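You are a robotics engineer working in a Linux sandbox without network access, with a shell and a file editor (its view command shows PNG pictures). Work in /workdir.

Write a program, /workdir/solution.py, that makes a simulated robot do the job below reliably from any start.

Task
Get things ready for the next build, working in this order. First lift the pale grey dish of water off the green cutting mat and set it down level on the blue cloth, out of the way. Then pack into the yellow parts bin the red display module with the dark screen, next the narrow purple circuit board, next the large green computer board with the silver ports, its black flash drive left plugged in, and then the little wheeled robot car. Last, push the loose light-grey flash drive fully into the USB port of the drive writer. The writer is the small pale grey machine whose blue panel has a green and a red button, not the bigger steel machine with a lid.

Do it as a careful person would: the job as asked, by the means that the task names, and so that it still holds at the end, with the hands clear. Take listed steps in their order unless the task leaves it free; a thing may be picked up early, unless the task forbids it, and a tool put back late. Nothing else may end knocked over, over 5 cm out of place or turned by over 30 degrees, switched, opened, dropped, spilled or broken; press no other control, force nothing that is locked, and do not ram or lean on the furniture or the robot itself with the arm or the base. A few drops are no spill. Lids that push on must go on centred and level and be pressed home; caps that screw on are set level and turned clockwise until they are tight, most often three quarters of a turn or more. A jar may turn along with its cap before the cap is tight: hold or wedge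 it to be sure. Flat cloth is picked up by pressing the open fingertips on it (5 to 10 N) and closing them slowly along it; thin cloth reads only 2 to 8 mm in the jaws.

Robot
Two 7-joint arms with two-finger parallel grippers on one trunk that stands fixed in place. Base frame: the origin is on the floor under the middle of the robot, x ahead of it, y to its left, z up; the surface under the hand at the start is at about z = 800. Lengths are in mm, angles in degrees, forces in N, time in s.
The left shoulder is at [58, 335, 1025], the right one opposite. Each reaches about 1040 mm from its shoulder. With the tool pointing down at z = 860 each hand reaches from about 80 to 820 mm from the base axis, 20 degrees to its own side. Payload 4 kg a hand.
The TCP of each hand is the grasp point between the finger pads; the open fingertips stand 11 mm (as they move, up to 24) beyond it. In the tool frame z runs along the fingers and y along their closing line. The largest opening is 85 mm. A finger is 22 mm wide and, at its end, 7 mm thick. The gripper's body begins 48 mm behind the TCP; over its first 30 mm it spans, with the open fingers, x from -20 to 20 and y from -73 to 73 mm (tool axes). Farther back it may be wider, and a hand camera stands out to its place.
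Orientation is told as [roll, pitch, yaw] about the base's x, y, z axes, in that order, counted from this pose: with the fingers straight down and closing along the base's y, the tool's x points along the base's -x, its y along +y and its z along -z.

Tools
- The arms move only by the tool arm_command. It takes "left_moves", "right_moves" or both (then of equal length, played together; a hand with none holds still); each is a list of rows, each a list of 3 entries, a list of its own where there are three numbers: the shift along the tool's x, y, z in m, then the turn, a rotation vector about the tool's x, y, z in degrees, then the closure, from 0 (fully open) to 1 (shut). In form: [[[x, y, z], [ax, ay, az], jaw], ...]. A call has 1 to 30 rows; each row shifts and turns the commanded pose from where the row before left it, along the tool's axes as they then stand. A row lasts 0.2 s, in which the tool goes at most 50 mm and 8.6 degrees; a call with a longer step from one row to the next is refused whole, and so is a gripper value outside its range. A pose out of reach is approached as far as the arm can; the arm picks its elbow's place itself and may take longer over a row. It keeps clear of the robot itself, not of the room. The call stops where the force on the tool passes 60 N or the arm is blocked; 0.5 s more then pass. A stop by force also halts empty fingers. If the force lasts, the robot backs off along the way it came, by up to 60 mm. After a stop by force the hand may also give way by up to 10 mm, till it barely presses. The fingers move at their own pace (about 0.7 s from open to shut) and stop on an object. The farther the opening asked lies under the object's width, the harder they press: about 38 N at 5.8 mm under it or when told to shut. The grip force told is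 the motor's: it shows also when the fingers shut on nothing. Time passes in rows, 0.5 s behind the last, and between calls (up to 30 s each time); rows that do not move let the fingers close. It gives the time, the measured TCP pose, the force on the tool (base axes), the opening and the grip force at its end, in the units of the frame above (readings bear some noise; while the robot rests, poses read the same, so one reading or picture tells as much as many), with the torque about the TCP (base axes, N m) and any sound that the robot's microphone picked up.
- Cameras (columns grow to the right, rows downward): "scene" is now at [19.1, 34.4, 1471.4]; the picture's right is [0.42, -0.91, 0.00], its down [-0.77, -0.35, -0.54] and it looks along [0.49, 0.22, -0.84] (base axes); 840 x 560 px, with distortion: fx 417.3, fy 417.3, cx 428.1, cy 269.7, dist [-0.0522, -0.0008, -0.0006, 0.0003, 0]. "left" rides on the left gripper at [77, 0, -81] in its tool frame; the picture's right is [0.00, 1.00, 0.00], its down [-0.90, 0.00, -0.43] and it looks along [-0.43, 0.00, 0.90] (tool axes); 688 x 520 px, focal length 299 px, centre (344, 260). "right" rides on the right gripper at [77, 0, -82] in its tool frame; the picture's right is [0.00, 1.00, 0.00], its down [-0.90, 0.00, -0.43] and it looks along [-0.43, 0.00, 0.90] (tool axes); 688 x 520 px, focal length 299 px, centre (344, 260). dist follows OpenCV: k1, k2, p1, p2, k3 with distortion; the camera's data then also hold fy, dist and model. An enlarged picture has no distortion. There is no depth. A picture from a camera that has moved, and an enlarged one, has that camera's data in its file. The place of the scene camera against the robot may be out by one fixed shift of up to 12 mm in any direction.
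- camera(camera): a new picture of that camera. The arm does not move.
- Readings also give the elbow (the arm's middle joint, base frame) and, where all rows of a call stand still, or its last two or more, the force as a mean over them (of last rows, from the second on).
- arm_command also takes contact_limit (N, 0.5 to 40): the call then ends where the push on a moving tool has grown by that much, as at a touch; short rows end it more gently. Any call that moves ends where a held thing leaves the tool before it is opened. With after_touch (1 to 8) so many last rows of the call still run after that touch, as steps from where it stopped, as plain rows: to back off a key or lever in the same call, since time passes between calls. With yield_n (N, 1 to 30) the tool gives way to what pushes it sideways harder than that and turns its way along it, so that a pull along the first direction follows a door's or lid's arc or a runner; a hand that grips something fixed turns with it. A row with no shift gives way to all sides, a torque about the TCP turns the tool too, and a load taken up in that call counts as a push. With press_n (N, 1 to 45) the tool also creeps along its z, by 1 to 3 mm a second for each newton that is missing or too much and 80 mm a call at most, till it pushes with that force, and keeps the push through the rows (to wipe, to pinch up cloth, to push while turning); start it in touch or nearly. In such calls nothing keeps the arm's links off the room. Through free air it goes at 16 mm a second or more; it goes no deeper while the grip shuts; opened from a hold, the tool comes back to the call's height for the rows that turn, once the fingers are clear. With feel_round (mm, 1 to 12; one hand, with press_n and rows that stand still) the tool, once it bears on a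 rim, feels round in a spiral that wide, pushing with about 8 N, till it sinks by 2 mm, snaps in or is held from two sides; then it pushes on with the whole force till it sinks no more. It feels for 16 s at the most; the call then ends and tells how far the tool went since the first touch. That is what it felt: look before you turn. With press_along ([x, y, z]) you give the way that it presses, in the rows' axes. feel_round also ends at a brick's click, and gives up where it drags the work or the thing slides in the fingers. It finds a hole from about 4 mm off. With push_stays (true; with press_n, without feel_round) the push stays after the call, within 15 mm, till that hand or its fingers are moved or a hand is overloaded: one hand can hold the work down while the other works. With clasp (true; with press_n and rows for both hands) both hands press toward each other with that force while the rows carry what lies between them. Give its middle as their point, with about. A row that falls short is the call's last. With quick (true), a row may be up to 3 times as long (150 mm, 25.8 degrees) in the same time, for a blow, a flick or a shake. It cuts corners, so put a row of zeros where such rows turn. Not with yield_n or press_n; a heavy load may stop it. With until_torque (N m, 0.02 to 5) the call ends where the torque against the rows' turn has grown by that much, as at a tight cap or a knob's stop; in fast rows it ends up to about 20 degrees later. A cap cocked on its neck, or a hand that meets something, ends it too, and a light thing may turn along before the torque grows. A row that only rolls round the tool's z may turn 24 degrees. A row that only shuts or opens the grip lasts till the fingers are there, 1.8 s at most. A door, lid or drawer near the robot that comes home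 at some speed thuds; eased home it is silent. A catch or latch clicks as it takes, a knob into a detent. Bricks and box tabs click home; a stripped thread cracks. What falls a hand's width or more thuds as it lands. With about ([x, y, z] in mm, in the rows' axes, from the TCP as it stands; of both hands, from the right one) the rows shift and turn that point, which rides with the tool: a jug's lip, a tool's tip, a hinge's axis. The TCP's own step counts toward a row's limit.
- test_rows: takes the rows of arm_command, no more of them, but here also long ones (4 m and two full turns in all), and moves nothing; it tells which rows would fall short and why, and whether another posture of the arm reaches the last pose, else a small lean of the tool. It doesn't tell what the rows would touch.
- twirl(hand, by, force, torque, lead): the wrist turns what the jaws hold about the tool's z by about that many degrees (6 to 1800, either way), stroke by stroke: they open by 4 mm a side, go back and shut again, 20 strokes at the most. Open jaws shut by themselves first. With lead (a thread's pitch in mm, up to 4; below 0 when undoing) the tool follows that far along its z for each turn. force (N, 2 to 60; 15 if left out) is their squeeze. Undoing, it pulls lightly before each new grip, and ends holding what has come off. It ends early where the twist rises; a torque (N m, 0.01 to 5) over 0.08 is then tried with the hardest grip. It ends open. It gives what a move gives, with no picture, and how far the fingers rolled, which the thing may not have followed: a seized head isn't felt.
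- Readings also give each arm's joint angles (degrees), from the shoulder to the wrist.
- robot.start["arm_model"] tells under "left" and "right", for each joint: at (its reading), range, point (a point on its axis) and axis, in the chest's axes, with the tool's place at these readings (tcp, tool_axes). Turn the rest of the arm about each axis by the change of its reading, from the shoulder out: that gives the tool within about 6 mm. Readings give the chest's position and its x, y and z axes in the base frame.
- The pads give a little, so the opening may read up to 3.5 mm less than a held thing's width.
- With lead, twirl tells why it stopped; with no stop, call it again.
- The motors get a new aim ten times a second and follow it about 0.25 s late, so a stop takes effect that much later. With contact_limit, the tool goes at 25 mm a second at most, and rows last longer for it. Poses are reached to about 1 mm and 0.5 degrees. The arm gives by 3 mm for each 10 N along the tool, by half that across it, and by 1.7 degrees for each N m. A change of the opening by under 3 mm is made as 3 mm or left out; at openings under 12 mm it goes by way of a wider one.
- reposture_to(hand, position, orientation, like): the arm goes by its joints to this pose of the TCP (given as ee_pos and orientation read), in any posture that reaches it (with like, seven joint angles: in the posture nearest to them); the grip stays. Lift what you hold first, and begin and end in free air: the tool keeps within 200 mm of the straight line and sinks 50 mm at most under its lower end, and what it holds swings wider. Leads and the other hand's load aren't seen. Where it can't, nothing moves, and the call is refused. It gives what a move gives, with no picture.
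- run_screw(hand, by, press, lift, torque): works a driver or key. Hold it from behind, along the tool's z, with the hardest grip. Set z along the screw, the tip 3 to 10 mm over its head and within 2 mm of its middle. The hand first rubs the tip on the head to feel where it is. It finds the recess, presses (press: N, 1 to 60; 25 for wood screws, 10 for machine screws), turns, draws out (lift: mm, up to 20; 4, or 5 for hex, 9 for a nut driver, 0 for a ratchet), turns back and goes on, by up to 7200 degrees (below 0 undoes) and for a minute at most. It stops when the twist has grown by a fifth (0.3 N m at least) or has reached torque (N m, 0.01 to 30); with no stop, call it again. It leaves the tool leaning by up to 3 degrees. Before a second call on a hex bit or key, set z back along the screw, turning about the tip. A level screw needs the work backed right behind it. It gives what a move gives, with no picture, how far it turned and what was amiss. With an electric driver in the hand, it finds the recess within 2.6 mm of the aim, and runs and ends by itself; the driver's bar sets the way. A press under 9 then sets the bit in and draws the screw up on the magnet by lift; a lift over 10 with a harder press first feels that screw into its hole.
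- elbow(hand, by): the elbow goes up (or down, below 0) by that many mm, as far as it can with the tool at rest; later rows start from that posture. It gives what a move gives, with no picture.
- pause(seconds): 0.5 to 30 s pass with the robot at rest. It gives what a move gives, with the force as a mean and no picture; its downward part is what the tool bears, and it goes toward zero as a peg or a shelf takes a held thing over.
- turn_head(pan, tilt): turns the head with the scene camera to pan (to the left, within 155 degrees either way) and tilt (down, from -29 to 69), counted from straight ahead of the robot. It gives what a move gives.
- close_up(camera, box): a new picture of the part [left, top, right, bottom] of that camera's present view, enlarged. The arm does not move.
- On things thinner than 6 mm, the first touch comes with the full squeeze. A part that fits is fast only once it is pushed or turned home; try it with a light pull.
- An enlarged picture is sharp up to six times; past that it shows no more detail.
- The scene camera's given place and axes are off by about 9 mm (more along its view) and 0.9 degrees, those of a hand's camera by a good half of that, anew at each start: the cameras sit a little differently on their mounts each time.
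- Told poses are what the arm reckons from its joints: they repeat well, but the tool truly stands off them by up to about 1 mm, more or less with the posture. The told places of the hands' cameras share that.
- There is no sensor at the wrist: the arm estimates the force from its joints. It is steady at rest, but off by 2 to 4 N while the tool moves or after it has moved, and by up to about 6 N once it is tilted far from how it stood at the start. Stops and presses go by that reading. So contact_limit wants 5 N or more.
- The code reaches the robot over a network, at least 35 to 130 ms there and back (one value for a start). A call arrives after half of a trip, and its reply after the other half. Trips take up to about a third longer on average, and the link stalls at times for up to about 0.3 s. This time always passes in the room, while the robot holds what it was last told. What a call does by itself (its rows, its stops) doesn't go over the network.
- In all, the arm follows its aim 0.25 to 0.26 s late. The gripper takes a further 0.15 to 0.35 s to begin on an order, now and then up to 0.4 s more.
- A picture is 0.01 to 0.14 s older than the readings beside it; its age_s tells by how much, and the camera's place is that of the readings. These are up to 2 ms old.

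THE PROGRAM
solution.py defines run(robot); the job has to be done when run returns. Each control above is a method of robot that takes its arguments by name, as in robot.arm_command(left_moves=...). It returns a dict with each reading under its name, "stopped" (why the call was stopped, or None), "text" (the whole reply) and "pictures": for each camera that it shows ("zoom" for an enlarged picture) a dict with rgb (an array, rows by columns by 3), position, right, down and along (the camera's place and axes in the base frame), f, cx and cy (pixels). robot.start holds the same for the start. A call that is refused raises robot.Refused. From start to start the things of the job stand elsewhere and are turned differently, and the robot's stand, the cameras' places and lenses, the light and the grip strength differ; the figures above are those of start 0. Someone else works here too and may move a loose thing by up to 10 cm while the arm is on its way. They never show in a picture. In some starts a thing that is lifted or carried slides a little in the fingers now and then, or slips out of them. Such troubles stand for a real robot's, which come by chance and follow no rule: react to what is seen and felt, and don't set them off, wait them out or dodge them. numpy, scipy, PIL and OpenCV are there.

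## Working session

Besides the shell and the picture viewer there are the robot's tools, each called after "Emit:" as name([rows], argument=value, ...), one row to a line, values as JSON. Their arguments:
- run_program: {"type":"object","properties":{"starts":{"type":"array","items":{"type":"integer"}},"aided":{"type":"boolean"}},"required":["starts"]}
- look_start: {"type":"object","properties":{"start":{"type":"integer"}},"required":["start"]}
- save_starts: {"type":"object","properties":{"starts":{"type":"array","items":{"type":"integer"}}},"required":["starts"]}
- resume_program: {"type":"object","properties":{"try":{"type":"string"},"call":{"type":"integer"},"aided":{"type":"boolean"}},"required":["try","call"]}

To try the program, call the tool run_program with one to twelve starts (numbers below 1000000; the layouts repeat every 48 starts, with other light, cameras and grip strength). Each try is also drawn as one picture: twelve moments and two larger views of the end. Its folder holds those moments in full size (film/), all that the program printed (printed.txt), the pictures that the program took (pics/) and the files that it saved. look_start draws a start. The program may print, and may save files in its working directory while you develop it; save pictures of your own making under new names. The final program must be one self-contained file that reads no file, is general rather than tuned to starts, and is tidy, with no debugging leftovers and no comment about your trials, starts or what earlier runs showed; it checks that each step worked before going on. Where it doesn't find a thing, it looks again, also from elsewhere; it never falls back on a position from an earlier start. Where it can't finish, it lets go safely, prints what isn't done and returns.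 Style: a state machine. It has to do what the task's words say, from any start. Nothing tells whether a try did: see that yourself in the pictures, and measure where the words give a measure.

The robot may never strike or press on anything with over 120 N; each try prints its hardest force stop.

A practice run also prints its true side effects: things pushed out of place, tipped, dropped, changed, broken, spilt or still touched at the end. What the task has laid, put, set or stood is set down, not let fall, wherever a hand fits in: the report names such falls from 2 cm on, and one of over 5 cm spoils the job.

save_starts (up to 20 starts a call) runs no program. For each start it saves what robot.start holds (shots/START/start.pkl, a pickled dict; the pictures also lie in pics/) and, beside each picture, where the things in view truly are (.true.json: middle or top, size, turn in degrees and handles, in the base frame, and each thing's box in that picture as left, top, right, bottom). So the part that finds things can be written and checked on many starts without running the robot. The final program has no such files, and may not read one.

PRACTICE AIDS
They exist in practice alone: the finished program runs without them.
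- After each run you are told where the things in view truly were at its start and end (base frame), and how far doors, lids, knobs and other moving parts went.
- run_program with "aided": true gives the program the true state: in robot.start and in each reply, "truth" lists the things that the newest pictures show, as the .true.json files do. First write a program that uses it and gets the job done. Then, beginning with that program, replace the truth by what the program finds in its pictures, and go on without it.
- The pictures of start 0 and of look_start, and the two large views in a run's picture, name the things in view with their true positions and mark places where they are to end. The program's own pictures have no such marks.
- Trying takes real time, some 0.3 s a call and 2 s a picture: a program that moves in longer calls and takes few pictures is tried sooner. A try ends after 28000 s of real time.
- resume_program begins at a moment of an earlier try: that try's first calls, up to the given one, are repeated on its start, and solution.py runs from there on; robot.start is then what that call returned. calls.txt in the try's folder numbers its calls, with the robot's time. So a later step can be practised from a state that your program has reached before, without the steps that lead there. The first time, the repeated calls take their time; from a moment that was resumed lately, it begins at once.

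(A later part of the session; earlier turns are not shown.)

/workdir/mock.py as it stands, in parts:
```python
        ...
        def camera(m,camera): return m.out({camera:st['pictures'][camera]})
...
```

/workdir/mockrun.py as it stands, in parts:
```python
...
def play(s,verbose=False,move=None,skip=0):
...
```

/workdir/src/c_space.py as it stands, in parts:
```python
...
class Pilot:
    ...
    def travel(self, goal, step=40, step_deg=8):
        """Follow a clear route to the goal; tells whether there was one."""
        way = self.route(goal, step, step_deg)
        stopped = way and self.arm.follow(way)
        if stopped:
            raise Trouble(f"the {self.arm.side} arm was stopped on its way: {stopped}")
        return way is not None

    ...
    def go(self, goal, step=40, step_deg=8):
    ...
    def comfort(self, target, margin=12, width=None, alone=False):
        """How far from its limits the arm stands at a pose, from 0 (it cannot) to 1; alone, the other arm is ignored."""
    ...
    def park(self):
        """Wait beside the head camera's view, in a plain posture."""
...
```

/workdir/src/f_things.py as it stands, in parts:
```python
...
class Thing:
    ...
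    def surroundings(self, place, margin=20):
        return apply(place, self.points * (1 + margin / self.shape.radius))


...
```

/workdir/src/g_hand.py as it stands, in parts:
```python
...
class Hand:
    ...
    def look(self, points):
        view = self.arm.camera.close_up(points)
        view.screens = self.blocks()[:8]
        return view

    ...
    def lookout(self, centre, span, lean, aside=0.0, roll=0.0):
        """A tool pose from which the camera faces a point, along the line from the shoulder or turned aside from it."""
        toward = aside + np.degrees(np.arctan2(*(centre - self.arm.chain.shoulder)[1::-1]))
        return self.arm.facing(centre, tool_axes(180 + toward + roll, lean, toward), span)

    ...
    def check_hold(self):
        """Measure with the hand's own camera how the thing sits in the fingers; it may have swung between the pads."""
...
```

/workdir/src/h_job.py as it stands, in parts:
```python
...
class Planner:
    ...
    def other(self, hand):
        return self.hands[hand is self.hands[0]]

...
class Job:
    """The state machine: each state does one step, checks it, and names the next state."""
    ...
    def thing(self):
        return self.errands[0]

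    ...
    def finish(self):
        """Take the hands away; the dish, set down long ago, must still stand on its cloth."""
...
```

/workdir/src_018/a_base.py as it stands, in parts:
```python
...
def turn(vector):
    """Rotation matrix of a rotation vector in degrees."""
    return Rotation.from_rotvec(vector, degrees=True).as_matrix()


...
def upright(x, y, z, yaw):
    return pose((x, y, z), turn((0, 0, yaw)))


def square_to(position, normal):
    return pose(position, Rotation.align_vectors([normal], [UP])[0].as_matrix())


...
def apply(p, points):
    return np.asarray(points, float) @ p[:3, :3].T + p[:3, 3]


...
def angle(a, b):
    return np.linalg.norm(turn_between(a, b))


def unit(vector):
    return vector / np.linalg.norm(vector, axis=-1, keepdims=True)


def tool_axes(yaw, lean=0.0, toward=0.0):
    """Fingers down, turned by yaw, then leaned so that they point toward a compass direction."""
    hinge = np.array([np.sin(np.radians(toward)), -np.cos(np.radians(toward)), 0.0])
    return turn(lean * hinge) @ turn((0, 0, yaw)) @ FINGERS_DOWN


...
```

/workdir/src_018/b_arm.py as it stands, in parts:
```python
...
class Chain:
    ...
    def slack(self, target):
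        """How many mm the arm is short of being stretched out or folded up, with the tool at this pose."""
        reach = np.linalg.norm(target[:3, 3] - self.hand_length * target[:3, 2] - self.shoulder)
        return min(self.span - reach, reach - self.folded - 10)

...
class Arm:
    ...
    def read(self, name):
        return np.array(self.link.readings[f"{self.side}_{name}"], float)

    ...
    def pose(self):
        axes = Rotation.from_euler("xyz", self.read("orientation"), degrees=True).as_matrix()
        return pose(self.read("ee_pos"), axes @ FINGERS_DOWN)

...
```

```bash
cd /workdir; cat src/a_base.py src/b_arm.py
```

```text
import collections
import copy
import functools
import itertools
import types

import cv2
import numpy as np
from scipy.optimize import least_squares
from scipy.spatial.transform import Rotation

BENCH = 800.0
UP = np.array([0.0, 0.0, 1.0])
FINGERS_DOWN = np.diag([-1.0, 1.0, -1.0])


class Trouble(Exception):
    """A step did not go as planned; the state machine decides what comes next."""


# ---------------------------------------------------------------- poses (4 x 4 matrices)

def pose(position=(0, 0, 0), axes=np.eye(3)):
    result = np.eye(4)
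    result[:3, :3] = axes
    result[:3, 3] = position
    return result


def turn(vector):
    """Rotation matrix of a rotation vector in degrees."""
    return Rotation.from_rotvec(vector, degrees=True).as_matrix()


def turn_between(a, b):
    """Rotation vector in degrees, in a's own axes, that leads from pose a to pose b."""
    return Rotation.from_matrix(a[:3, :3].T @ b[:3, :3]).as_rotvec(degrees=True)


def upright(x, y, z, yaw):
    return pose((x, y, z), turn((0, 0, yaw)))


def square_to(position, normal):
    return pose(position, Rotation.align_vectors([normal], [UP])[0].as_matrix())


def heading(p):
    return np.degrees(np.arctan2(p[1, 0], p[0, 0]))


def levelled(place):
    return upright(*place[:3, 3], heading(place))


def slant(place):
    return np.degrees(np.arccos(np.clip(place[2, 2], -1, 1)))


def points_down(tool):
    return tool[2, 2] < -0.72


def apply(p, points):
    return np.asarray(points, float) @ p[:3, :3].T + p[:3, 3]


def inverse(p):
    return pose(-p[:3, :3].T @ p[:3, 3], p[:3, :3].T)


def shifted(p, offset):
    """The pose moved along the base axes."""
    return pose(p[:3, 3] + offset, p[:3, :3])


def nudged(p, delta):
    """The pose moved along and turned about its own axes by a six-vector."""
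    return p @ pose(delta[:3], turn(delta[3:]))


def distance(a, b):
    return np.linalg.norm(a[:3, 3] - b[:3, 3])


def angle(a, b):
    return np.linalg.norm(turn_between(a, b))


def unit(vector):
    return vector / np.linalg.norm(vector, axis=-1, keepdims=True)


def tool_axes(yaw, lean=0.0, toward=0.0):
    """Fingers down, turned by yaw, then leaned so that they point toward a compass direction."""
    hinge = np.array([np.sin(np.radians(toward)), -np.cos(np.radians(toward)), 0.0])
    return turn(lean * hinge) @ turn((0, 0, yaw)) @ FINGERS_DOWN


def blend(a, b, step, step_deg):
    """Evenly spaced poses on the straight way from a (left out) to b."""
    rotation = turn_between(a, b)
    count = int(max(1, np.ceil(distance(a, b) / step), np.ceil(np.linalg.norm(rotation) / step_deg)))
    return [pose(a[:3, 3] + t * (b[:3, 3] - a[:3, 3]), a[:3, :3] @ turn(t * rotation))
            for t in np.arange(1, count + 1) / count]


# ---------------------------------------------------------------- pictures

class View:
    """One picture with its camera's told pose, and the pose that is believed."""

    def __init__(self, picture):
        self.rgb = np.asarray(picture["rgb"])
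        axes = np.column_stack([picture["right"], picture["down"], picture["along"]])
        self.told = self.pose = pose(picture["position"], Rotation.from_matrix(axes).as_matrix())
        self.focal = np.array([picture["f"], picture.get("fy", picture["f"])])
        self.centre = np.array([picture["cx"], picture["cy"]]) - 0.5
        self.dist = np.array(picture.get("dist", np.zeros(5)), float)
        self.screens = []

    def tones(self):
        return tones(cv2.GaussianBlur(self.rgb, (0, 0), 0.6))

    def project(self, points):
        local = apply(inverse(self.pose), points)
        depth = np.maximum(local[..., 2], 1e-3)
        x, y = np.clip(local[..., 0] / depth, -2, 2), np.clip(local[..., 1] / depth, -2, 2)
        k1, k2, p1, p2, k3 = self.dist
        r = x * x + y * y
        radial = 1 + r * (k1 + r * (k2 + r * k3))
        bent = np.stack([x * radial + 2 * p1 * x * y + p2 * (r + 2 * x * x),
                         y * radial + p1 * (r + 2 * y * y) + 2 * p2 * x * y], axis=-1)
        return bent * self.focal + self.centre

    def holds(self, pixels, margin=1):
        size = np.array(self.rgb.shape[1::-1])
        return np.all((pixels >= margin) & (pixels <= size - 1 - margin), axis=-1)

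    def shows(self, points):
        """Which points are in the picture and not behind one of the blocks listed as screens."""
        seen = self.holds(self.project(points), 3)
        for block in self.screens:
            seen &= ~block.crossed(self.pose[:3, 3], points)
        return seen

    def flatten(self, frame, half, scale):
        """The picture laid onto the x-y plane of a frame (columns along x, rows along y)."""
        xs, ys = (np.arange(-h, h + 1e-6, 1 / scale) for h in np.broadcast_to(half, 2))
        grid = np.stack([*np.meshgrid(xs, ys), np.zeros((len(ys), len(xs)))], axis=-1)
        pixels = self.project(apply(frame, grid)).astype(np.float32)
        source = self.rgb
        surplus = self.focal[0] / distance(self.pose, frame) / scale
        if surplus > 1.5:
            source = cv2.GaussianBlur(source, (0, 0), 0.4 * surplus)
        flat = cv2.remap(source, pixels[..., 0], pixels[..., 1], cv2.INTER_LINEAR)
        return flat, self.holds(pixels)


def crossing(origins, rays, seen):
    """Least-squares meeting points of rays (views x points x 3), and each ray's miss as seen from 250 mm."""
    across = (np.eye(3) - rays[..., :, None] * rays[..., None, :]) * seen[..., None, None]
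    pull = np.einsum("vpij,vj->pi", across, origins)
    points = np.linalg.solve(across.sum(axis=0) + 1e-9 * np.eye(3), pull[..., None])[..., 0]
    return points, 250 * np.einsum("vpij,vpj->vpi", across, unit(points - origins[:, None]))


def twins(marks, others, shift, radius):
    """For each mark, the place of the other view's likest mark near where the shift puts it, and whether it stands out."""
    (places, codes), (other_places, other_codes) = marks, others
    unlike = np.sqrt(np.maximum((codes ** 2).sum(1)[:, None] + (other_codes ** 2).sum(1) - 2 * codes @ other_codes.T, 0))
    unlike[np.linalg.norm(places[:, None] + shift - other_places, axis=2) > radius] = 1e4
    best = np.argsort(unlike, axis=1)[:, :2]
    nearest, second = np.take_along_axis(unlike, best, axis=1).T
    return other_places[best[:, 0]], nearest < np.minimum(0.72 * second, 300)


def shared_marks(views, frame, half=230, scale=1.2):
    """Rays, in each camera's own axes, to marks on the bench that several views show."""
    sift = cv2.SIFT_create(2500, contrastThreshold=0.015)
    found = []
    for view in views:
        flat, inside = view.flatten(frame, half, scale)
        inside = cv2.erode(inside.astype(np.uint8), np.ones((15, 15), np.uint8))
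        keys, codes = sift.detectAndCompute(cv2.cvtColor(flat, cv2.COLOR_RGB2GRAY), inside)
        if len(keys) < 20:
            raise Trouble("a picture shows too little of the bench")
        found.append((np.array([key.pt for key in keys]) / scale - half, codes))
    rays, seen = [], []
    for view, marks in zip(views, found):
        places, paired = twins(found[0], marks, 0, 120)
        shifts = np.vstack([(places - found[0][0])[paired], (0, 0)])
        common = shifts[np.argmax((np.linalg.norm(shifts[:, None] - shifts, axis=2) < 10).sum(axis=1))]
        places, paired = twins(found[0], marks, common, 32)
        rays.append(unit(apply(inverse(view.pose) @ frame, np.column_stack([places, np.zeros(len(places))]))))
        seen.append(paired)
    keep = np.sum(seen, axis=0) >= 3
    return np.array(rays)[:, keep], np.array(seen)[:, keep]


def calibrate(views, overview, frame):
    """Corrections of the hand camera's and the head camera's mounts under which all their views agree."""
    rays, seen = shared_marks([*views, overview], frame)

    def misses(delta):
        cameras = np.array([nudged(view.told, delta[:6]) for view in views] + [nudged(overview.told, delta[6:])])
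        world = np.einsum("vij,vpj->vpi", cameras[:, :3, :3], rays)
        return crossing(cameras[:, :3, 3], world, seen)[1]

    delta = np.zeros(12)
    firmness = np.repeat([0.05, 0.5, 0.03, 0.4], 3)
    for limit in (5.0, 2.5, 1.5):
        if seen.shape[1] < 25 or seen[-1].sum() < 8:
            raise Trouble("too few marks to calibrate the cameras")
        delta = least_squares(lambda d: np.r_[misses(d)[seen].ravel(), d * firmness],
                              delta, loss="soft_l1", f_scale=limit / 4).x
        good = np.linalg.norm(misses(delta), axis=2).max(axis=0) < limit
        rays, seen = rays[:, good], seen[:, good]
    return nudged(np.eye(4), delta[:6]), nudged(np.eye(4), delta[6:])

# ---------------------------------------------------------------- the arm's kinematics

LINK_RADIUS = 52


class Chain:
    """Joint model of one arm, used to foresee reach, joint limits and where the links go."""

    def __init__(self, model, chest):
        self.at = np.array(model["at"])
        self.limits = np.array(model["range"])
        self.points = apply(chest, model["point"])
        self.axes = unit(np.array(model["axis"]) @ chest[:3, :3].T)
        axes = Rotation.from_matrix(np.array(model["tool_axes"]).T).as_matrix()
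        self.tool = chest @ pose(model["tcp"], axes)
        self.shoulder = self.points[1]
        self.hand_length = np.linalg.norm(self.points[5] - self.tool[:3, 3])
        self.span = np.linalg.norm(np.diff(self.points[1:6:2], axis=0), axis=1).sum()
        self.folded = np.linalg.norm(self.forward(np.eye(7)[3] * self.limits[3, 1])[1][5] - self.shoulder)

    def forward(self, joints):
        """Tool pose, and a point on and the direction of each joint axis."""
        moved, points, axes = np.eye(4), [], []
        for point, axis, spin in zip(self.points, self.axes, turn(self.axes * (joints - self.at)[:, None])):
            points.append(apply(moved, point))
            axes.append(moved[:3, :3] @ axis)
            moved = moved @ pose(point - spin @ point, spin)
        return moved @ self.tool, np.array(points), np.array(axes)

    def track(self, joints, target, rounds=2, raise_elbow=0.0, drift=np.zeros(7)):
        """Smallest joint change that brings the tool to a nearby target; the last two arguments swing the elbow."""
        for _ in range(rounds):
            tool, points, axes = self.forward(joints)
            jacobian = np.vstack([np.cross(axes, tool[:3, 3] - points).T / 300, axes.T])
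            error = np.r_[(target[:3, 3] - tool[:3, 3]) / 300,
                          tool[:3, :3] @ np.radians(turn_between(tool, target))]
            solver = jacobian.T @ np.linalg.inv(jacobian @ jacobian.T + 2e-4 * np.eye(6))
            wish = drift + np.r_[np.cross(axes[:3], points[3] - points[:3])[:, 2], np.zeros(4)] * raise_elbow / 400
            change = solver @ error + wish - solver @ jacobian @ wish
            joints = joints + np.degrees(change / max(1.0, np.abs(change).max() / 0.5))
        return joints

    def slack(self, target):
        """How many mm the arm is short of being stretched out or folded up, with the tool at this pose."""
        reach = np.linalg.norm(target[:3, 3] - self.hand_length * target[:3, 2] - self.shoulder)
        return min(self.span - reach, reach - self.folded - 10)

    def leeway(self, joints):
        """Degrees to the nearest joint limit; the elbow's stretch is judged by slack instead."""
        room = np.minimum(joints - self.limits[:, 0], self.limits[:, 1] - joints)
        room[[0, 2, 4, 6]] -= 12
        room[3] = self.limits[3, 1] - joints[3]
        return room.min()

    def posture(self, target):
        """Joint angles for a tool pose with the elbow up, or None where there are none."""
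        if self.slack(target) < 4:
            return None
        joints = self.track(np.array([0.0, 35, 0, 70, 0, 70, 0]), target, 12)
        joints = self.track(self.track(joints, target, 12, raise_elbow=0.8), target)
        options = []
        for flip_shoulder, flip_wrist in itertools.product((0, 1), repeat=2):
            option = joints + 180 * np.array([flip_shoulder, 0, flip_shoulder, 0, flip_wrist, 0, flip_wrist])
            option[[1, 5]] *= [1 - 2 * flip_shoulder, 1 - 2 * flip_wrist]
            options.append((option + 180) % 360 - 180)
        joints = max(options, key=lambda q: 3 * min(self.leeway(q), 15) - 0.1 * np.abs(q[[0, 2, 4]]).sum())
        for _ in range(10):
            if abs(joints[6]) > 158:
                joints = self.track(self.track(joints, target, 1, drift=-0.3 * np.sign(joints) * np.eye(7)[6]), target)
        tool = self.forward(joints)[0]
        reached = distance(tool, target) < 3 and angle(tool, target) < 1
        return joints if reached and self.leeway(joints) > 0 else None


# ---------------------------------------------------------------- the robot

class Link:
    """The robot, and the newest readings it gave."""

    def __init__(self, robot):
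        self.robot = robot
        self.start = robot.start
        self.readings = dict(robot.start)
        self.sounds = []

    def call(self, name, **arguments):
        try:
            reply = getattr(self.robot, name)(**arguments)
        except self.robot.Refused as refusal:
            raise Trouble(f"{name} was refused: {refusal}") from refusal
        self.readings.update(reply)
        self.sounds += [line for line in reply["text"].splitlines() if line.startswith("heard")]
        return reply


class Camera:
    """A camera; one that rides on an arm is placed by the tool's reading, so that the two always agree."""

    def __init__(self, link, name, arm=None):
        self.link, self.name, self.arm = link, name, arm
        self.correction = np.eye(4)
        self.whole = View(link.start["pictures"][name])
        self.mount = inverse(arm.pose) @ self.whole.told if arm else None

    def placed(self, view):
        if self.arm:
            view.told = self.arm.pose @ self.mount
        view.pose = view.told @ self.correction
        return view

    def picture(self):
        self.whole = View(self.link.call("camera", camera=self.name)["pictures"][self.name])
        return self.placed(copy.copy(self.whole))

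    def close_up(self, points):
        """An enlarged picture of the part of the view that holds these points."""
        size = np.array(self.whole.rgb.shape[1::-1])
        pixels = self.placed(self.whole).project(points)
        low, high = np.clip(pixels.min(axis=0), 0, size), np.clip(pixels.max(axis=0), 0, size)
        half = size / 2 * np.clip(((high - low) / size).max(), 1 / 6, 0.95)
        middle = np.clip((low + high) / 2, half, size - half)
        box = [int(round(v)) for v in (*(middle - half), *(middle + half))]
        return self.placed(View(self.link.call("close_up", camera=self.name, box=box)["pictures"]["zoom"]))


class Arm:
    def __init__(self, link, side):
        self.link, self.side = link, side
        self.sign = 1 if side == "left" else -1
        chest = pose(link.readings["chest position"], np.array(link.readings["chest axes"]).T)
        self.chain = Chain(link.readings["arm_model"][side], chest)
        self.camera = Camera(link, side, self)
        self.closure = 0.0

    def read(self, name):
        return np.array(self.link.readings[f"{self.side}_{name}"], float)

    @property
    def pose(self):
        axes = Rotation.from_euler("xyz", self.read("orientation"), degrees=True).as_matrix()
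        return pose(self.read("ee_pos"), axes @ FINGERS_DOWN)

    @property
    def joints(self):
        return self.read("joint angles")

    @property
    def width(self):
        return float(self.read("gripper_width"))

    def send(self, rows, **options):
        """Play rows of (shift in mm, turn in degrees); tells why they were stopped, if they were."""
        rows = [[[float(v) / 1000 for v in shift], [float(v) for v in spin], self.closure] for shift, spin in rows]
        for first in range(0, len(rows), 30):
            reply = self.link.call("arm_command", **{f"{self.side}_moves": rows[first:first + 30]}, **options)
            if reply["stopped"]:
                return reply["stopped"]
        return None

    def follow(self, poses, rest=2, **options):
        rows = [(apply(inverse(a), b[:3, 3]), turn_between(a, b)) for a, b in zip([self.pose, *poses], poses)]
        return self.send(rows + [(np.zeros(3), np.zeros(3))] * rest, **options)

    def line(self, target, step=40, step_deg=8, **options):
        return self.follow(blend(self.pose, target, step, step_deg), **options)

    def set_width(self, width):
        self.closure = float(np.clip(1 - width / 85, 0, 1))
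        self.follow([], rest=4)
        return self.width

    def reposture(self, target, joints):
        orientation = Rotation.from_matrix(target[:3, :3] @ FINGERS_DOWN).as_euler("xyz", degrees=True)
        return self.link.call("reposture_to", hand=self.side, position=target[:3, 3].tolist(),
                              orientation=orientation.tolist(), like=joints.tolist())["stopped"]

    def bulk(self):
        """Blocks round the hand and the links, for the other arm to keep clear of."""
        points = self.chain.forward(self.joints)[1][[1, 3, 5]]
        blocks = [Block(self.pose, (-20, 20), (-73, 73), (-100, 24)), Block(self.pose, (-53, 96), (-48, 48), (-320, -83))]
        for start, end in zip(points, points[1:]):
            blocks.append(Block(square_to(start, end - start), (0, 0), (0, 0), (-40, np.linalg.norm(end - start) + 40), LINK_RADIUS))
        return blocks

    def facing(self, point, axes, span):
        """The tool pose with these axes whose camera looks straight at a point from a distance."""
        return pose(point - axes @ apply(self.camera.mount, (0, 0, span)), axes)
```

```bash
cd /workdir; cp -r src src_020; cat build.sh src/z_dev.py lg dv.py; ls runs; nproc; free -g | head -2; df -h . | tail -1
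```

```text
#!/bin/bash
# ./build.sh dev [extra] | final
cd /workdir; F="src/a_base.py src/b_arm.py src/c_space.py src/d_sight.py src/e_shapes.py src/f_things.py src/g_hand.py src/h_job.py"
if [ "$1" = final ]; then cat $F | grep -v "#dev$" > solution.py; else cat $F src/z_dev.py $2 > solution.py; fi
python -m py_compile solution.py && wc -l solution.py


# ======== dev logging ========
import pickle as _pk, time as _t, os as _os, json as _js
_LOG=open('log.txt','w'); _N=[0,0]; _T0=_t.time()
def log(*a,**k): print(*a,file=_LOG,flush=True,**k)
_MV=open('moves.pkl','wb')
def _f(v): return ' '.join('%.1f'%x for x in np.ravel(v))
def _d6(T): return _f(np.r_[T[:3,3],turn_between(np.eye(4),T)])
_call=Link.call
def _logged(self,name,**a):
    _N[0]+=1
    before=dict(self.readings)
    try: r=_call(self,name,**a)
    except Trouble as e: log(_N[0],name,'REFUSED',e); raise
    if name in('arm_command','reposture_to','pause','elbow'):
        h='left' if 'left_moves' in a or a.get('hand')=='left' else 'right'; rows=a.get(h+'_moves',[])
        _pk.dump((_N[0],name,h,rows,*[{k:d[h+'_'+k] for k in ('ee_pos','orientation','joint angles')} for d in (before,r)],r['stopped']),_MV); _MV.flush()
        opts={k:v for k,v in a.items() if not k.endswith('moves') and name=='arm_command'}
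        log(_N[0],'t%.0f'%r['time_s'],name[:3],h[0],len(rows),opts or '','P',_f(r[h+'_ee_pos']),'O',_f(r[h+'_orientation']),'F',_f(r[h+'_contact_force']),'w',r[h+'_gripper_width'],'Q',' '.join('%.0f'%x for x in r[h+'_joint angles']) if len(rows)>4 or not rows else '','STOP '+str(r['stopped'])[10:75] if r['stopped'] else '')
        extra=[l for l in r['text'].split('\n') if l and not l.startswith(('left_','right_','time_s','chest','head pan')) and 'joints allow' not in l]
        extra=[l for l in extra if not l.startswith(('stopped in','stops so far'))]
        if extra: log('     >',' | '.join(extra)[:200])
    if r.get('truth'): _TR.update({t['name']+('' if t['name']!='flash drive' else str(len([1 for u in r['truth'][:i] if u['name']=='flash drive']))):t for i,t in enumerate(r['truth'])})
    return r
_TR={}
Link.call=_logged
_find=Shape.find
def _lfind(self,view,frame,half,turns=180,rest=np.eye(4),play=STANDING,pivot=None):
    t=_t.time(); fit=_find(self,view,frame,half,turns,rest,play,pivot); pl,r=fit[:2]; _N[1]+=1; k=dict(rest=rest,play=play,pivot=pivot)
    name=[n for n,v in globals().items() if v is self][0]
    log('   find#%d'%_N[1],name,'call',_N[0],'r %.2f'%r,_d6(pl),'| rel',_d6(inverse(frame@rest)@pl),'%.1fs'%(_t.time()-t))
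    d={k_:v for k_,v in view.__dict__.items() if k_ not in('tones','screens','rgb')}; d['jpg']=cv2.imencode('.jpg',view.rgb,[1,95])[1]; d['scr']=[b.__dict__ for b in view.screens]
    _pk.dump((name,d,frame,half,turns,k,pl,r),open('f%03d.pkl'%_N[1],'wb'))
    return fit
Shape.find=_lfind
for _n in [n for n,v in vars(Job).items() if callable(v) and n in ('survey','calibrate','take_stock','dispatch','advance','plan','grasp','deliver','seek','verify','recover','fetch','hand_over','aim','insert','confirm','finish','give_up','rescue','relay','watch','approach','align')]:
    def _wrap(f):
        @functools.wraps(f)
        def g(self,*a,**k):
            log('==',f.__name__,self.errands[0].name if self.errands else '','call',_N[0],'real %.0f'%(_t.time()-_T0))
            try: return f(self,*a,**k)
            except Trouble as e: log('!! TROUBLE',e); raise
            except Exception: import traceback; log('!! ERROR',traceback.format_exc()); raise
        return g
    setattr(Job,_n,_wrap(getattr(Job,_n)))
#!/bin/bash
# lg run 'from regex' [max lines] [skip]
awk -v a="$2" '$0~a{on=1} on{print}' runs/$1/log.txt | grep -v "stops so far" | sed -e "s/{'contact_limit': \([0-9.]*\)}/CL/; s/'press_along': \[[^]]*\]//; s/ call [0-9]* r / r /; s/ [0-9.]*s$//; s/  */ /g; s/STOP row \([0-9]*\) ([a-z]* hand): the force on the tool changed.*/TOUCH \1/; s/ real [0-9]*//; s/ arm / /" | if [ -z "$Q" ]; then sed 's/ Q [-0-9 ]*/ /'; else cat; fi | if [ -n "$R" ]; then sed 's/\.[0-9] / /g'; else cat; fi | cut -c1-${W:-130} | tail -n +$((${4:-0}+1)) | head -${3:-60}
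import pickle,sys,time
for f in ['a_base','b_arm','c_space','d_sight','e_shapes','f_things']: exec(open(f'/workdir/src/{f}.py').read())
from dev import save
np.set_printoptions(suppress=True,precision=2,linewidth=170)
def V(n):
    v=View.__new__(View); v.screens=[]; v.__dict__.update(pickle.load(open(n,'rb'))); return v
def grid(im,half,s,g=10,lab=20,gain=1):
    hx,hy=np.broadcast_to(half,2); im=(255*(im/255.)**(1/gain)).astype(np.uint8); ov=im.copy()
    for a in range(-int(hx//g)*g,int(hx)+1,g): k=int(round((a+hx)*s)); cv2.line(ov,(k,0),(k,im.shape[0]),(255,255,0) if a else (255,0,0),1)
    for a in range(-int(hy//g)*g,int(hy)+1,g): k=int(round((a+hy)*s)); cv2.line(ov,(0,k),(im.shape[1],k),(255,255,0) if a else (255,0,0),1)
    im=cv2.addWeighted(im,.75,ov,.25,0)
    for a in range(-int(hx//lab)*lab,int(hx)+1,lab): cv2.putText(im,str(a),(int((a+hx)*s)-8,10),0,.35,(0,255,255),1)
    for a in range(-int(hy//lab)*lab,int(hy)+1,lab): cv2.putText(im,str(a),(0,int((a+hy)*s)+4),0,.35,(0,255,255),1)
    return im
def d6(T): return np.r_[T[:3,3],turn_between(np.eye(4),T)]
import glob
def cals(d,c=(500,0)):
    out={}
    for h in ('left','right'):
        vs=[V(n) for n in sorted(glob.glob(f'{d}/cal_{h}_*.pkl'))]
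        out[h]=calibrate(vs,upright(*c,805,0))[0]
    return out
def VC(n,c):
    v=V(n); v.pose=v.told@c; return v
def sweep(vs,fr,xy,half,zs):
    best=[]
    for z in zs:
        f=[cv2.cvtColor(v.flatten(fr@pose((*xy,z)),half,4)[0],cv2.COLOR_RGB2GRAY).astype(float) for v in vs]
        f=[a-cv2.GaussianBlur(a,(0,0),5) for a in f]
        best.append(np.mean([np.corrcoef(a.ravel(),b.ravel())[0,1] for a,b in itertools.combinations(f,2)]))
    k=np.argmax(best); return round(float(zs[k]),1),round(float(best[k]),2)

import json
def overlay(v,sh,pl,crop=True,size=520):
    seen=sh.shown(sh.points,v,pl); px=v.project(apply(pl,sh.points)); im=v.rgb
    lo=np.maximum(px.min(0)-15,0).astype(int) if crop else np.zeros(2,int); hi=np.minimum(px.max(0)+15,im.shape[1::-1]).astype(int) if crop else np.array(im.shape[1::-1])
    if (hi-lo).min()<5: return np.zeros((50,50,3),np.uint8)
    k=size/(hi-lo).max(); im=cv2.resize(im[lo[1]:hi[1],lo[0]:hi[0]],None,fx=k,fy=k,interpolation=cv2.INTER_CUBIC)
    im=(255*(im/255.)**.75).astype(np.uint8)
    for p in ((px[seen]-lo+.5)*k-.5): cv2.circle(im,(int(p[0]*8),int(p[1]*8)),9,(255,0,255),-1,cv2.LINE_AA,3)
    return im
SH=dict(dish=(DISH,'water dish',803,0),disp=(DISPLAY,'display module',807,0),mcu=(PURPLE_BOARD,'microcontroller board',807,0),sbc=(GREEN_BOARD,'single-board computer',807,-90),
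 car=(CAR,'robot car',803,0),drive=(DRIVE,None,800,0),writer=(WRITER,'flash drive writer',800,0),bin=(BIN,'parts bin',800,0))
def truths(d):
    s=int(d.rstrip('/').split('start')[-1])%48; T={}
    for c in ['scene','left','right']:
        for t in json.load(open(f'/workdir/shots/{s}/pics/000_{c}.true.json'))['things']: T[t['name']]=t
    off=np.array(T['screen cloth']['centre'])-[377,348,801]; out={}
    for k,(sh,n,z,dy) in SH.items():
        if n is None: out[k]=upright(750+off[0],-229+off[1],z,20)
        elif n in T: out[k]=upright(*T[n]['centre'][:2],z,T[n]['yaw']+dy)
    return out

def F(run,k):
    """logged find number k of a run -> (shape, view, frame, half, turns, kwargs, pose, rating)"""
    name,d,frame,half,turns,kw,pl,r=pickle.load(open(f'/workdir/runs/{run}/f{k:03d}.pkl','rb'))
    v=View.__new__(View); d=dict(d); v.rgb=cv2.imdecode(d.pop('jpg'),1); v.screens=[]
    for b in d.pop('scr'):
        B=Block.__new__(Block); B.__dict__.update(b); v.screens.append(B)
    v.__dict__.update(d)
    return globals()[name],v,frame,half,turns,kw,pl,r
def tile(ims,cols=3,size=(440,340)):
    out=np.zeros((size[1]*((len(ims)+cols-1)//cols),size[0]*cols,3),np.uint8)
    for i,im in enumerate(ims):
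        k=min(size[0]/im.shape[1],size[1]/im.shape[0]); im=cv2.resize(im,None,fx=k,fy=k,interpolation=cv2.INTER_AREA)[:size[1],:size[0]]
        out[i//cols*size[1]:][:im.shape[0],i%cols*size[0]:][:,:im.shape[1]]=im
    return out
def show(run,ks,crop=False,cols=3,size=(440,340),name='f'):
    ims=[]
    for k in ks:
        sh,v,_,_,_,_,pl,r=F(run,k); im=np.ascontiguousarray(overlay(v,sh,pl,crop,max(size)))
        cv2.putText(im,f'{k} {r:.2f}',(4,16),0,.55,(0,255,255),2); ims.append(im)
    save(name,[tile(ims,cols,size)],1)
def pics(run,names,cols=3,size=(440,340),gain=.7):
    d=glob.glob(f"/workdir/runs/{run}*")[0]; ims=[]
    for n in names:
        im=np.ascontiguousarray((255*(V(f'{d}/{n}.pkl').rgb/255.)**gain).astype(np.uint8)); cv2.putText(im,n,(4,26),0,.9,(0,255,255),2); ims.append(im)
    save('f',[tile(ims,cols,size)],1)
004_start0
005_start0
006_start0
007_start0
007_start1
007_start11
008_start5
008_start9
009_start5
010_start0
010_start1
010_start19
010_start3
010_start34
010_start47
011_start0
012_start0
013_start0
013_start1
014_start0
014_start1
015_start1
016_start0
016_start1
017_start0
017_start1
017_start18
017_start35
017_start4
017_start6
018_start35
018_start4
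018_start50
018_start51
018_start53
018_start55
019_start51
020_start56
020_start57
020_start60
020_start62
020_start67
020_start68
020_start71
020_start77
020_start79
020_start82
020_start90
020_start95
2
               total        used        free      shared  buff/cache   available
Mem:               3           0           3           0           0           3
/dev/vda        252G  5.8G   76G   8% /
```

```bash
cd /workdir; cat mock.py mockrun.py mr plan48.py; cat src/x7.py | head -50
```

```text
"""kinematic stand-in for the robot, to catch slips of the pen and to test planning"""
import pickle,json,numpy as np
def make(ns,s):
    Chain,pose,turn,Rotation,FD=ns['Chain'],ns['pose'],ns['turn'],ns['Rotation'],ns['FINGERS_DOWN']
    st=pickle.load(open(f'/workdir/shots/{s}/start.pkl','rb')); T={}
    for c in ['scene','left','right']:
        for t in json.load(open(f'/workdir/shots/{s}/pics/000_{c}.true.json'))['things']: T[t['name']]=t
    st['truth']=list(T.values())
    class R:
        class Refused(Exception): pass
        start=st
        def __init__(m):
            ch=pose(st['chest position'],np.array(st['chest axes']).T)
            m.c={h:Chain(st['arm_model'][h],ch) for h in ('left','right')}; m.q={h:np.array(st[h+'_joint angles']) for h in m.c}; m.w={h:85. for h in m.c}; m.rep=0; m.rows=0
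        def out(m,pics={}):
            d=dict(stopped=None,text='',pictures=pics)
            for h in m.c:
                t,p,_=m.c[h].forward(m.q[h]); d[h+'_ee_pos']=t[:3,3]; d[h+'_orientation']=Rotation.from_matrix(t[:3,:3]@FD).as_euler('xyz',degrees=True)
                d[h+'_joint angles']=m.q[h]; d[h+'_gripper_width']=m.w[h]; d[h+'_contact_force']=np.zeros(3); d[h+'_elbow']=p[3]
            return d
        def arm_command(m,left_moves=None,right_moves=None,**k):
            for h,rows in (('left',left_moves),('right',right_moves)):
                if not rows: continue
                assert len(rows)<=30; t=m.c[h].forward(m.q[h])[0]
                for a,b,j in rows:
                    assert np.linalg.norm(a)<=.05 and np.linalg.norm(b)<=8.6,(a,b)
                    t=t@pose(np.array(a)*1000,turn(b)); m.q[h]=np.clip(m.c[h].track(m.q[h],t,3),*m.c[h].limits.T); m.w[h]=85*(1-j); m.rows+=1
            return m.out()
        def reposture_to(m,hand,position,orientation,like): m.q[hand]=np.array(like); m.rep+=1; return m.out()
        def camera(m,camera): return m.out({camera:st['pictures'][camera]})
        def close_up(m,camera,box): return m.out({'zoom':st['pictures'][camera]})
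        def turn_head(m,**k): return m.out()
        def pause(m,**k): return m.out()
        def test_rows(m,**k): return m.out()
    return R()
"""whole job on the kinematic stand-in, with sight replaced by the truth"""
exec(open('/workdir/plan48.py').read().split("if __name__")[0])
import os
def log(*a,**k): pass
_d6=d6
def play(s,verbose=False,move=None,skip=0):
    j=Job(mock.make(globals(),s)); T=truths(f'start{s}'); th=j.things; off=T['disp'][:2,3]-[686,43]; R=j.link.robot
    if 'bin' not in T: T['bin']=upright(*(BINS.get(s,(290,-280,30))[:2]),800,BINS.get(s,(0,0,30))[2])
    W={getattr(th,a).name:T[b] for a,b in dict(dish='dish',display='disp',purple='mcu',green='sbc',car='car',bin='bin',writer='writer',drive='drive').items()}
    W[th.mat.name]=upright(*(off+[674,50]),800,0); W[th.cloth.name]=upright(*(off+[374,350]),800,0)
    if move: move(W)
    S=j.scout; notes=[]
    def req(t,hint=None):
        if t.pose is None: t.pose=W[t.name]
        return True
    S.locate=req; S.refit=S.pinpoint=S.search=lambda *a,**k:True; S.check_goal=lambda g:None
    S.free_places=lambda t:[upright(*apply(th.mat.pose,(-120,y,0))[:2],800,0) for y in (0,70)]
    def survey():
        for h in j.hands: h.pilot.park()
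        req(th.mat); req(th.bin); fr=apply(th.mat.pose,(-74,0,5))
        if not skip and not os.environ.get('ONLY'):
          for h in j.hands: h.tour(fr); h.pilot.park()
        del j.errands[:skip]
        if os.environ.get('ONLY'): del j.errands[1:]
        return j.take_stock
    j.survey=survey
    for h in j.hands:
        h.check_hold=lambda:None; h.check_hold_in=lambda v:True
        def close_on(hold,h=h): h.arm.set_width(hold.width); return True
        h.close_on=close_on
        def creep(target,slow=12,limit=6,h=h):
            if j.hand is h and h.held and h.held not in (th.drive,th.dish) or (h.held is None and j.thing is th.drive and not j.planner.other(h).held): target=shifted(target,8*UP)
            h.arm.line(target,step=5,step_deg=1); j.link.sounds.append('snap')
            if distance(h.arm.pose,target)>4: notes.append(f'short {distance(h.arm.pose,target):.0f} {j.thing.name}')
            return distance(h.arm.pose,target)
        h.creep=creep
        def unwind(f=h.pilot.unwind,h=h): notes.append('unwind %s %s'%(h.arm.side[0],j.state)); f()
        h.pilot.unwind=unwind
        def route(goal,*a,f=h.pilot.route,h=h):
            w=f(goal,*a)
            if w and h.pilot.spillable and len(w)>3:
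                P=np.array([apply(p@inverse(h.grip.pose),th.dish.points) for p in w]); B=j.room.clutter(True)
                notes.append('dish %s n%d top %.0f gaps %.0f %.0f yaw %.0f'%(h.arm.side[0],len(w),P[:,:,2].min(1).max(),gap(B[1:4],P),gap(B[4:],P),angle(h.arm.pose,goal)))
            return w
        h.pilot.route=route
        def lal(holder,*a,f=h.look_at_load,h=h):
            v=f(holder,*a)
            if v is None: notes.append('NOVANTAGE '+j.state)
            else:
                p=holder.load_pose; e=v.pose[:3,3]; sg=unit(e-p[:3,3]); P=apply(p,holder.held.points)
                vis=lambda P:1-np.any([b.crossed(e,P) for b in v.screens],axis=0).mean()
                notes.append('v%s d%.0f y%.2f n%.2f s%.2f'%(j.state[0],distance(v.pose,p),abs(sg@holder.arm.pose[:3,1]),abs(sg@p[:3,2]),vis(P))+(' p%.2f'%vis(a[0]) if a else ''))
            return v
        h.look_at_load=lal
    Shape.fit=lambda self,views,place,*a,**k:Fit(place,.5,0,0)
    Shape.find=lambda self,view,frame,half,turns=0,rest=np.eye(4),*a,**k:Fit(frame@rest,0.5,0,0)
    state=j.survey; t=time.time(); seq=[]
    while state:
        j.state=state.__name__+':'+(j.thing.name[:5] if j.errands else ''); seq.append(state.__name__)
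        if verbose: print(j.state,*[h.arm.joints.round() for h in j.hands])
        try: state=state()
        except Trouble as e: notes.append(f'!!{j.state} {e}'); break
        if len(seq)>80: notes.append('LOOP'); break
    print(s,'rows',R.rows,'rep',R.rep,'ho',seq.count('hand_over'),'relay',seq.count('relay'),'%.0fs'%(time.time()-t),' | '.join(notes),flush=True)
    return j
if __name__=='__main__':
    import os
    for s in map(int,sys.argv[1:]) if sys.argv[1:] else range(48): play(s,skip=int(os.environ.get('SKIP',0)))
#!/bin/bash
(timeout 570 python mockrun.py $(seq 0 2 47) 2>&1 | grep -v "all done" > /tmp/m0.txt & timeout 570 python mockrun.py $(seq 1 2 47) 2>&1 | grep -v "all done" > /tmp/m1.txt; wait)
cat /tmp/m0.txt /tmp/m1.txt | sort -n | sed 's/unwind/U/g; s/:flash//g; s/rows [0-9]* rep [0-9]* //; s/relay 0 //; s/v[ha] d[^|]*|*//g; s/  */ /g' | cut -c1-150 | paste -sd';' | fold -w 4000
exec(open('/workdir/dv.py').read())
for f in ['g_hand','h_job']: exec(open(f'/workdir/src/{f}.py').read())
import mock
BINS={19:(317,-208,102)}
def job(s):
    j=Job(mock.make(globals(),s)); T=truths(f'start{s}'); th=j.things; off=T['disp'][:2,3]-[686,43]
    if 'bin' not in T: T['bin']=upright(*(BINS.get(s,(290,-280,30))[:2]),800,BINS.get(s,(0,0,30))[2])
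    for h in j.hands: h.pilot.park()
    for a,b in dict(dish='dish',display='disp',purple='mcu',green='sbc',car='car',bin='bin',writer='writer',drive='drive').items(): getattr(th,a).pose=T[b]
    th.mat.pose=upright(*(off+[674,50]),800,0); th.cloth.pose=upright(*(off+[374,350]),800,0)
    return j
def gd(g):
    z=g.pose[:3,2]; return 'x%3.0f l%2.0f w%2.0f'%(apply(g.pose,(0,0,18))[0],np.degrees(np.arccos(z[0])),g.width)
if __name__=='__main__':
  cache={}
  for s in map(int,sys.argv[1:]) if sys.argv[1:] else range(48):
    j=job(s); P=j.planner; P.berths=cache; out='%2d'%s; t=time.time()
    while j.errands:
        th=j.thing; o=P.picks(th,th.pose)
        if not o: out+=' | NONE'
        else:
            sc,h,g=o[0]; out+=' | %s%3.0f %2.0f %4.1f'%(h.arm.side[0],apply(g.pose,(0,0,fingertip(g.width)))[0],np.degrees(np.arcsin(g.pose[2,0])),sc)
            if th is j.things.drive:
                for _ in range(3):
                    b=P.best_spot(h,g,P.spots(th,g))
                    if b: out+=' seat %.1f room %.1f'%(b[0],b[1].room); break
                    n=P.onward_grip(h,g)
                    if not n: out+=' STUCK'; break
                    h,g=P.other(h),n[1]; out+=' >%s %s'%(h.arm.side[0],gd(g))
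        j.errands.pop(0)
    print(out,'%.0fs'%(time.time()-t),flush=True)

# ---- experiment: drive only
PORT = Shape([Face((-10.1, 10.1), (-6.1, 6.1), 0, (165, 168, 165), 2.3), Face((-6.3, 6.3), (-2.5, 2.5), 0, (45, 47, 47))], grain=0.5)
PORT_ON_WRITER = pose((-35.9, -30.2, 43))
def drive_grip(roll, lean, x, depth, flip=0):
    width = 7 if roll % 180 else 17
    axes = turn((roll, 0, 0)) @ turn((0, lean - 90, 0)) @ turn((0, 0, flip)) @ FINGERS_DOWN
    return Grip(pose(np.array([x, 0, 3.5]) - (fingertip(width) - depth) * axes[:, 2], axes), width, width + 16)
def keep(name, v):
    d={k_:x for k_,x in v.__dict__.items() if k_ not in('tones','screens')}; _pk.dump(d,open(name+'.pkl','wb'))
def seated(port, flip):
    return port @ upright(0, 0, 0, 90 + flip) @ pose((0, 0, 11), turn((0, 90, 0))) @ pose((0, 0, -3.5))
def meeting(giver, taker, hold):
    zs = np.array([giver.grip.pose[:3, 2], hold.pose[:3, 2]])
    for height, dip, x in itertools.product((1000, 1060), (45, 20, 70, 0), (520, 600)):
        ahead = turn((0, dip, 0))[:, 0]
        axes = Rotation.align_vectors([ahead - [0, h.arm.sign, 0] for h in (giver, taker)], zs)[0].as_matrix()
        place = pose((x, 0, height), axes)
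        if giver.pilot.usable(place @ giver.grip.pose) and taker.arm.chain.posture(place @ hold.pose) is not None:
            return place
def hand_over(job, giver, taker, hold, tag):
    th = job.things.drive
    place = meeting(giver, taker, hold); log('meet', _d6(place))
    giver.pilot.go(place @ giver.grip.pose)
    keep(tag+'_g0', giver.look(apply(place, 1.5*th.points)))
    try: giver.check_hold()
    except Trouble as e: log(e)
    place = giver.arm.pose @ inverse(giver.grip.pose)
    taker.arm.set_width(hold.opening)
    target = place @ hold.pose
    taker.pilot.go(target @ pose((0, 0, -90)))
    keep(tag+'_t0', taker.look(apply(place, 1.5*th.points)))
    taker.arm.line(target @ pose((0, 0, -25)), step=10)
    log('short', taker.lower(target), 'want', _d6(target), 'giver F', _f(giver.arm.read('contact_force')))
    keep(tag+'_t1', taker.look(apply(place, 1.5*th.points)))
    keep(tag+'_h', job.head.close_up(apply(place, 3*th.points)))
    taker.arm.set_width(0)
    log('giver F', _f(giver.arm.read('contact_force')), _d6(giver.arm.pose))
    keep(tag+'_g1', giver.look(apply(place, 1.5*th.points)))
    giver.let_go(35)
    taker.take_hold(th, hold._replace(pose=inverse(place) @ taker.arm.pose))
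    keep(tag+'_g2', giver.look(apply(place, 1.5*th.points)))
    giver.arm.line(giver.arm.pose @ pose((0, 0, -90)), step=12)
    keep(tag+'_g3', giver.look(apply(place, 1.5*th.points)))
    keep(tag+'_t2', taker.look(apply(place, 1.5*th.points)))
    giver.pilot.park()
def run(robot):
    job = Job(robot); things = job.things; th = things.drive
    job.errands = [th]; job.survey()
    _loc = job.locate; job.locate = lambda t, h=None: _loc(t, h) if t in (things.bin, things.writer, th) else None
```

```bash
cd /workdir; cat > src/x8.py <<'EOF'

# ---- experiment: look at the undersides
def keep(name, v, **more):
    d={k_:x for k_,x in v.__dict__.items() if k_ not in('tones','screens')}; d.update(more); _pk.dump(d,open(name+'.pkl','wb'))
def show_under(job):
    hand=job.hand; other=job.planner.other(hand); th=job.thing; s=hand.arm.sign
    hand.check_hold()
    opts=[]
    for up,x,z,roll,fw in itertools.product((20,10,0),(480,560),(1080,1130,1030),(0,90,180,270),(20,0,40)):
        d=turn((0,0,s*fw))@np.array([0,-s*np.cos(np.radians(up)),np.sin(np.radians(up))])
        T=square_to((x,s*20,z),d)@upright(0,0,0,roll)
        c=hand.pilot.comfort(T,20)
        if c>0.6: opts.append(T)
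        if len(opts)>6: break
    for T in opts:
        if hand.pilot.travel(T,20,5): break
    else: log('no show pose'); return
    place=hand.load_pose; n=-place[:3,2]; c=apply(place,th.points).mean(0); k=0; used=[]
    cands=[]
    for span,lean,aside,roll in itertools.product((230,290),range(20,111,10),range(-120,121,15),(0,90,180,270)):
        T=other.lookout(c,span,lean,aside,roll); e=unit(apply(T,other.arm.camera.mount[:3,3])-c)
        if e@n>0.75 and other.arm.chain.slack(T)>20: cands.append((e@n-span/2000-angle(pose(axes=tool_axes(180)),T)/1500,T,e))
    for _,T,e in sorted(cands,key=lambda a:-a[0]):
        if any(e@u>np.cos(np.radians(24)) for u in used): continue
        if other.pilot.comfort(T,20)>0.3 and other.pilot.travel(T):
            used.append(e); v=other.look(th.surroundings(place,15)); keep('u_%s_%d'%(th.name.split()[0],k),v,place=place); k+=1
            log('view',e@n)
            if k==3: break
    other.pilot.park()
    hand.pilot.go(hand.refuge,20,5)
_dispatch=Job.dispatch
_SHOWN=set()
def dispatch(self):
    if self.thing.name not in _SHOWN:
        _SHOWN.add(self.thing.name); show_under(self)
    return _dispatch(self)
Job.dispatch=dispatch
def run(robot):
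    job=Job(robot); job.errands.pop(0); job.errands.pop(); job.finish=lambda:None; job.finish.__name__='finish'
    job.run()
EOF
cat > /tmp/t8.py <<'EOF'
exec(open('/workdir/mockrun.py').read().split("if __name__")[0])
import pickle as _pk
def log(*a,**k): print(*a)
src=open('/workdir/src/x8.py').read().split('def run(')[0]
exec(src)
def keep(*a,**k): pass
for s in (0,1): _SHOWN.clear(); play(s,skip=1)
EOF
cd /workdir; timeout 500 python /tmp/t8.py 2>&1 | cut -c1-200 | tail -40
```

```text
Traceback (most recent call last):
  File "/tmp/t8.py", line 1, in <module>
    exec(open('/workdir/mockrun.py').read().split("if __name__")[0])
    ~~~~^^^^^^^^^^^^^^^^^^^^^^^^^^^^^^^^^^^^^^^^^^^^^^^^^^^^^^^^^^^^
  File "<string>", line 2
    exec(open('/workdir/plan48.py').read().split("
                                                 ^
SyntaxError: unterminated string literal (detected at line 2)
```

```bash
cd /workdir; sed -i 's/split("if __name__")\[0\])$/rsplit("if __name__",1)[0])/' /tmp/t8.py; timeout 500 python /tmp/t8.py 2>&1 | cut -c1-200 | tail -40
```

```text
view 0.9873449215279179
view 0.9564116531328536
view 0.9130678635697747
view 0.9891162890503636
view 0.9469893203374494
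view 0.9283413980631602
view 0.9923945179895799
view 0.9099328482750724
view 0.9469109697555758
view 0.9973420695308297
view 0.9113868320696786
view 0.9299551198794795
view 0.9997677056679256
view 0.8809147190914803
view 0.8987012249316877
0 rows 1506 rep 3 ho 1 relay 0 20s vh d218 y0.82 n0.55 s0.83 | va d284 y0.79 n0.38 s0.54 p1.00 | !!finish: the dish of water is no longer well on the cloth
view 0.9871139247071339
view 0.9562634114536294
view 0.9120525488507254
view 0.9890205580727657
view 0.9468950596318189
view 0.9274453232786819
view 0.99207165542769
view 0.9098834579938423
view 0.9475426466588415
view 0.9971690497937934
view 0.9114746903879007
view 0.9306278079482662
view 0.9983722425363655
view 0.9301763978079204
view 0.8947106211313006
1 rows 1634 rep 5 ho 2 relay 0 22s vh d219 y0.88 n0.44 s0.85 | vh d223 y0.50 n0.52 s0.67 | va d281 y0.63 n0.63 s0.33 p1.00 | !!finish: the dish of water is no longer well on the cloth
```

```bash
cd /workdir; sed -i 's/job.finish=lambda:None; job.finish.__name__=.finish./job.finish=lambda:None/' src/x8.py; ./build.sh dev src/x8.py
```

```text
2006 solution.py
```

Emit:
run_program(starts=[0], aided=true)

```text
start 0: the program ran to its end; ended at 460 s after 199 calls; force stops 0; side effects: none; picture: runs/021_start0/film.png
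truly, at the start (base frame, mm): water dish middle [570.0, 195.0, 819.0], turned 0.0 degrees; screen cloth middle [377.0, 348.0, 801.0], its own corners [[261.0, 457.0, 801.0], [267.0, 239.0, 802.0], [487.0, 244.0, 801.0], [481.0, 461.0, 801.0]], 100% lying open; display module middle [686.0, 43.0, 809.0], turned -78.0 degrees; board bin top [381.0, -195.0, 804.0], turned -169.0 degrees; microcontroller board middle [639.0, 48.0, 814.0], turned -79.0 degrees; single-board computer middle [618.0, -14.0, 816.0], turned 62.0 degrees; robot car middle [710.0, 175.0, 818.0], turned -93.0 degrees; flash drive writer middle [962.0, 64.0, 839.0], turned -107.0 degrees; parts bin middle [381.0, -195.0, 862.0], turned -169.0 degrees; probe lead middle [522.0, -245.0, 815.0]; multimeter dial middle [577.0, -250.0, 839.0], turned to 0.0 degrees (shut 0.0, open 120.0); multimeter middle [589.0, -250.0, 820.0], turned -90.0 degrees; ultrasonic distance sensor middle [648.0, -81.0, 818.0], turned -79.0 degrees; small lithium cell middle [635.0, -122.0, 805.0], turned -86.0 degrees; servo motor middle [545.0, 335.0, 813.0], turned -55.0 degrees; charger module middle [669.0, -109.0, 808.0], turned -108.0 degrees
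truly, at the end (base frame, mm): water dish middle [570.0, 195.0, 819.0], turned 0.0 degrees; screen cloth middle [377.0, 348.0, 801.0], its own corners [[261.0, 457.0, 801.0], [267.0, 239.0, 802.0], [487.0, 244.0, 801.0], [481.0, 461.0, 801.0]], 100% lying open; display module middle [391.0, -250.0, 807.0], turned -171.0 degrees; board bin top [381.0, -195.0, 804.0], turned -169.0 degrees; microcontroller board middle [393.0, -110.0, 811.0], turned 11.0 degrees; single-board computer middle [395.0, -177.0, 813.0], turned -78.0 degrees; robot car middle [386.0, -209.0, 834.0], turned 12.0 degrees; flash drive writer middle [962.0, 64.0, 839.0], turned -107.0 degrees; motor driver module middle [423.0, -200.0, 846.0], turned 12.0 degrees; parts bin middle [381.0, -195.0, 862.0], turned -169.0 degrees; robot power switch middle [337.0, -224.0, 846.0], slid to 0.0 (shut 0.0, open 8.0); right robot wheel middle [348.0, -158.0, 842.0], turned to -6.2 degrees (shut 0.0, open 360.0); left robot wheel middle [371.0, -272.0, 835.0], turned to 3.2 degrees (shut 0.0, open 360.0); flash drive middle [342.0, -190.0, 819.0], turned -78.0 degrees; probe lead middle [522.0, -245.0, 815.0]; multimeter dial middle [577.0, -250.0, 839.0], turned to 0.0 degrees (shut 0.0, open 120.0)
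truly, parts that move: multimeter dial turns from 0 (shut) to 120 (open) degrees: 0 at the start, 0 to 0 on the way, 0 at the end; vice jaw slides from 0 (shut) to 30 (open) mm: 0 at the start, 0 to 0 on the way, 0 at the end; left robot wheel turns from 0 (shut) to 360 (open) degrees: -0 at the start, -1.3 to 3.4 on the way, 3.2 at the end; task lamp arm turns from 0 (shut) to 50 (open) degrees: 0 at the start, 0 to 0 on the way, 0 at the end; robot power switch slides from 0 (shut) to 8 (open) mm: 0 at the start, 0 to 0 on the way, 0 at the end; wake key slides from 0 (shut) to 0 (open) mm: -0 at the start, -0 to -0 on the way, -0 at the end; right robot wheel turns from 0 (shut) to 360 (open) degrees: -0 at the start, -6.2 to -0 on the way, -6.2 at the end
dispatch: the robot car has left the fingers
```

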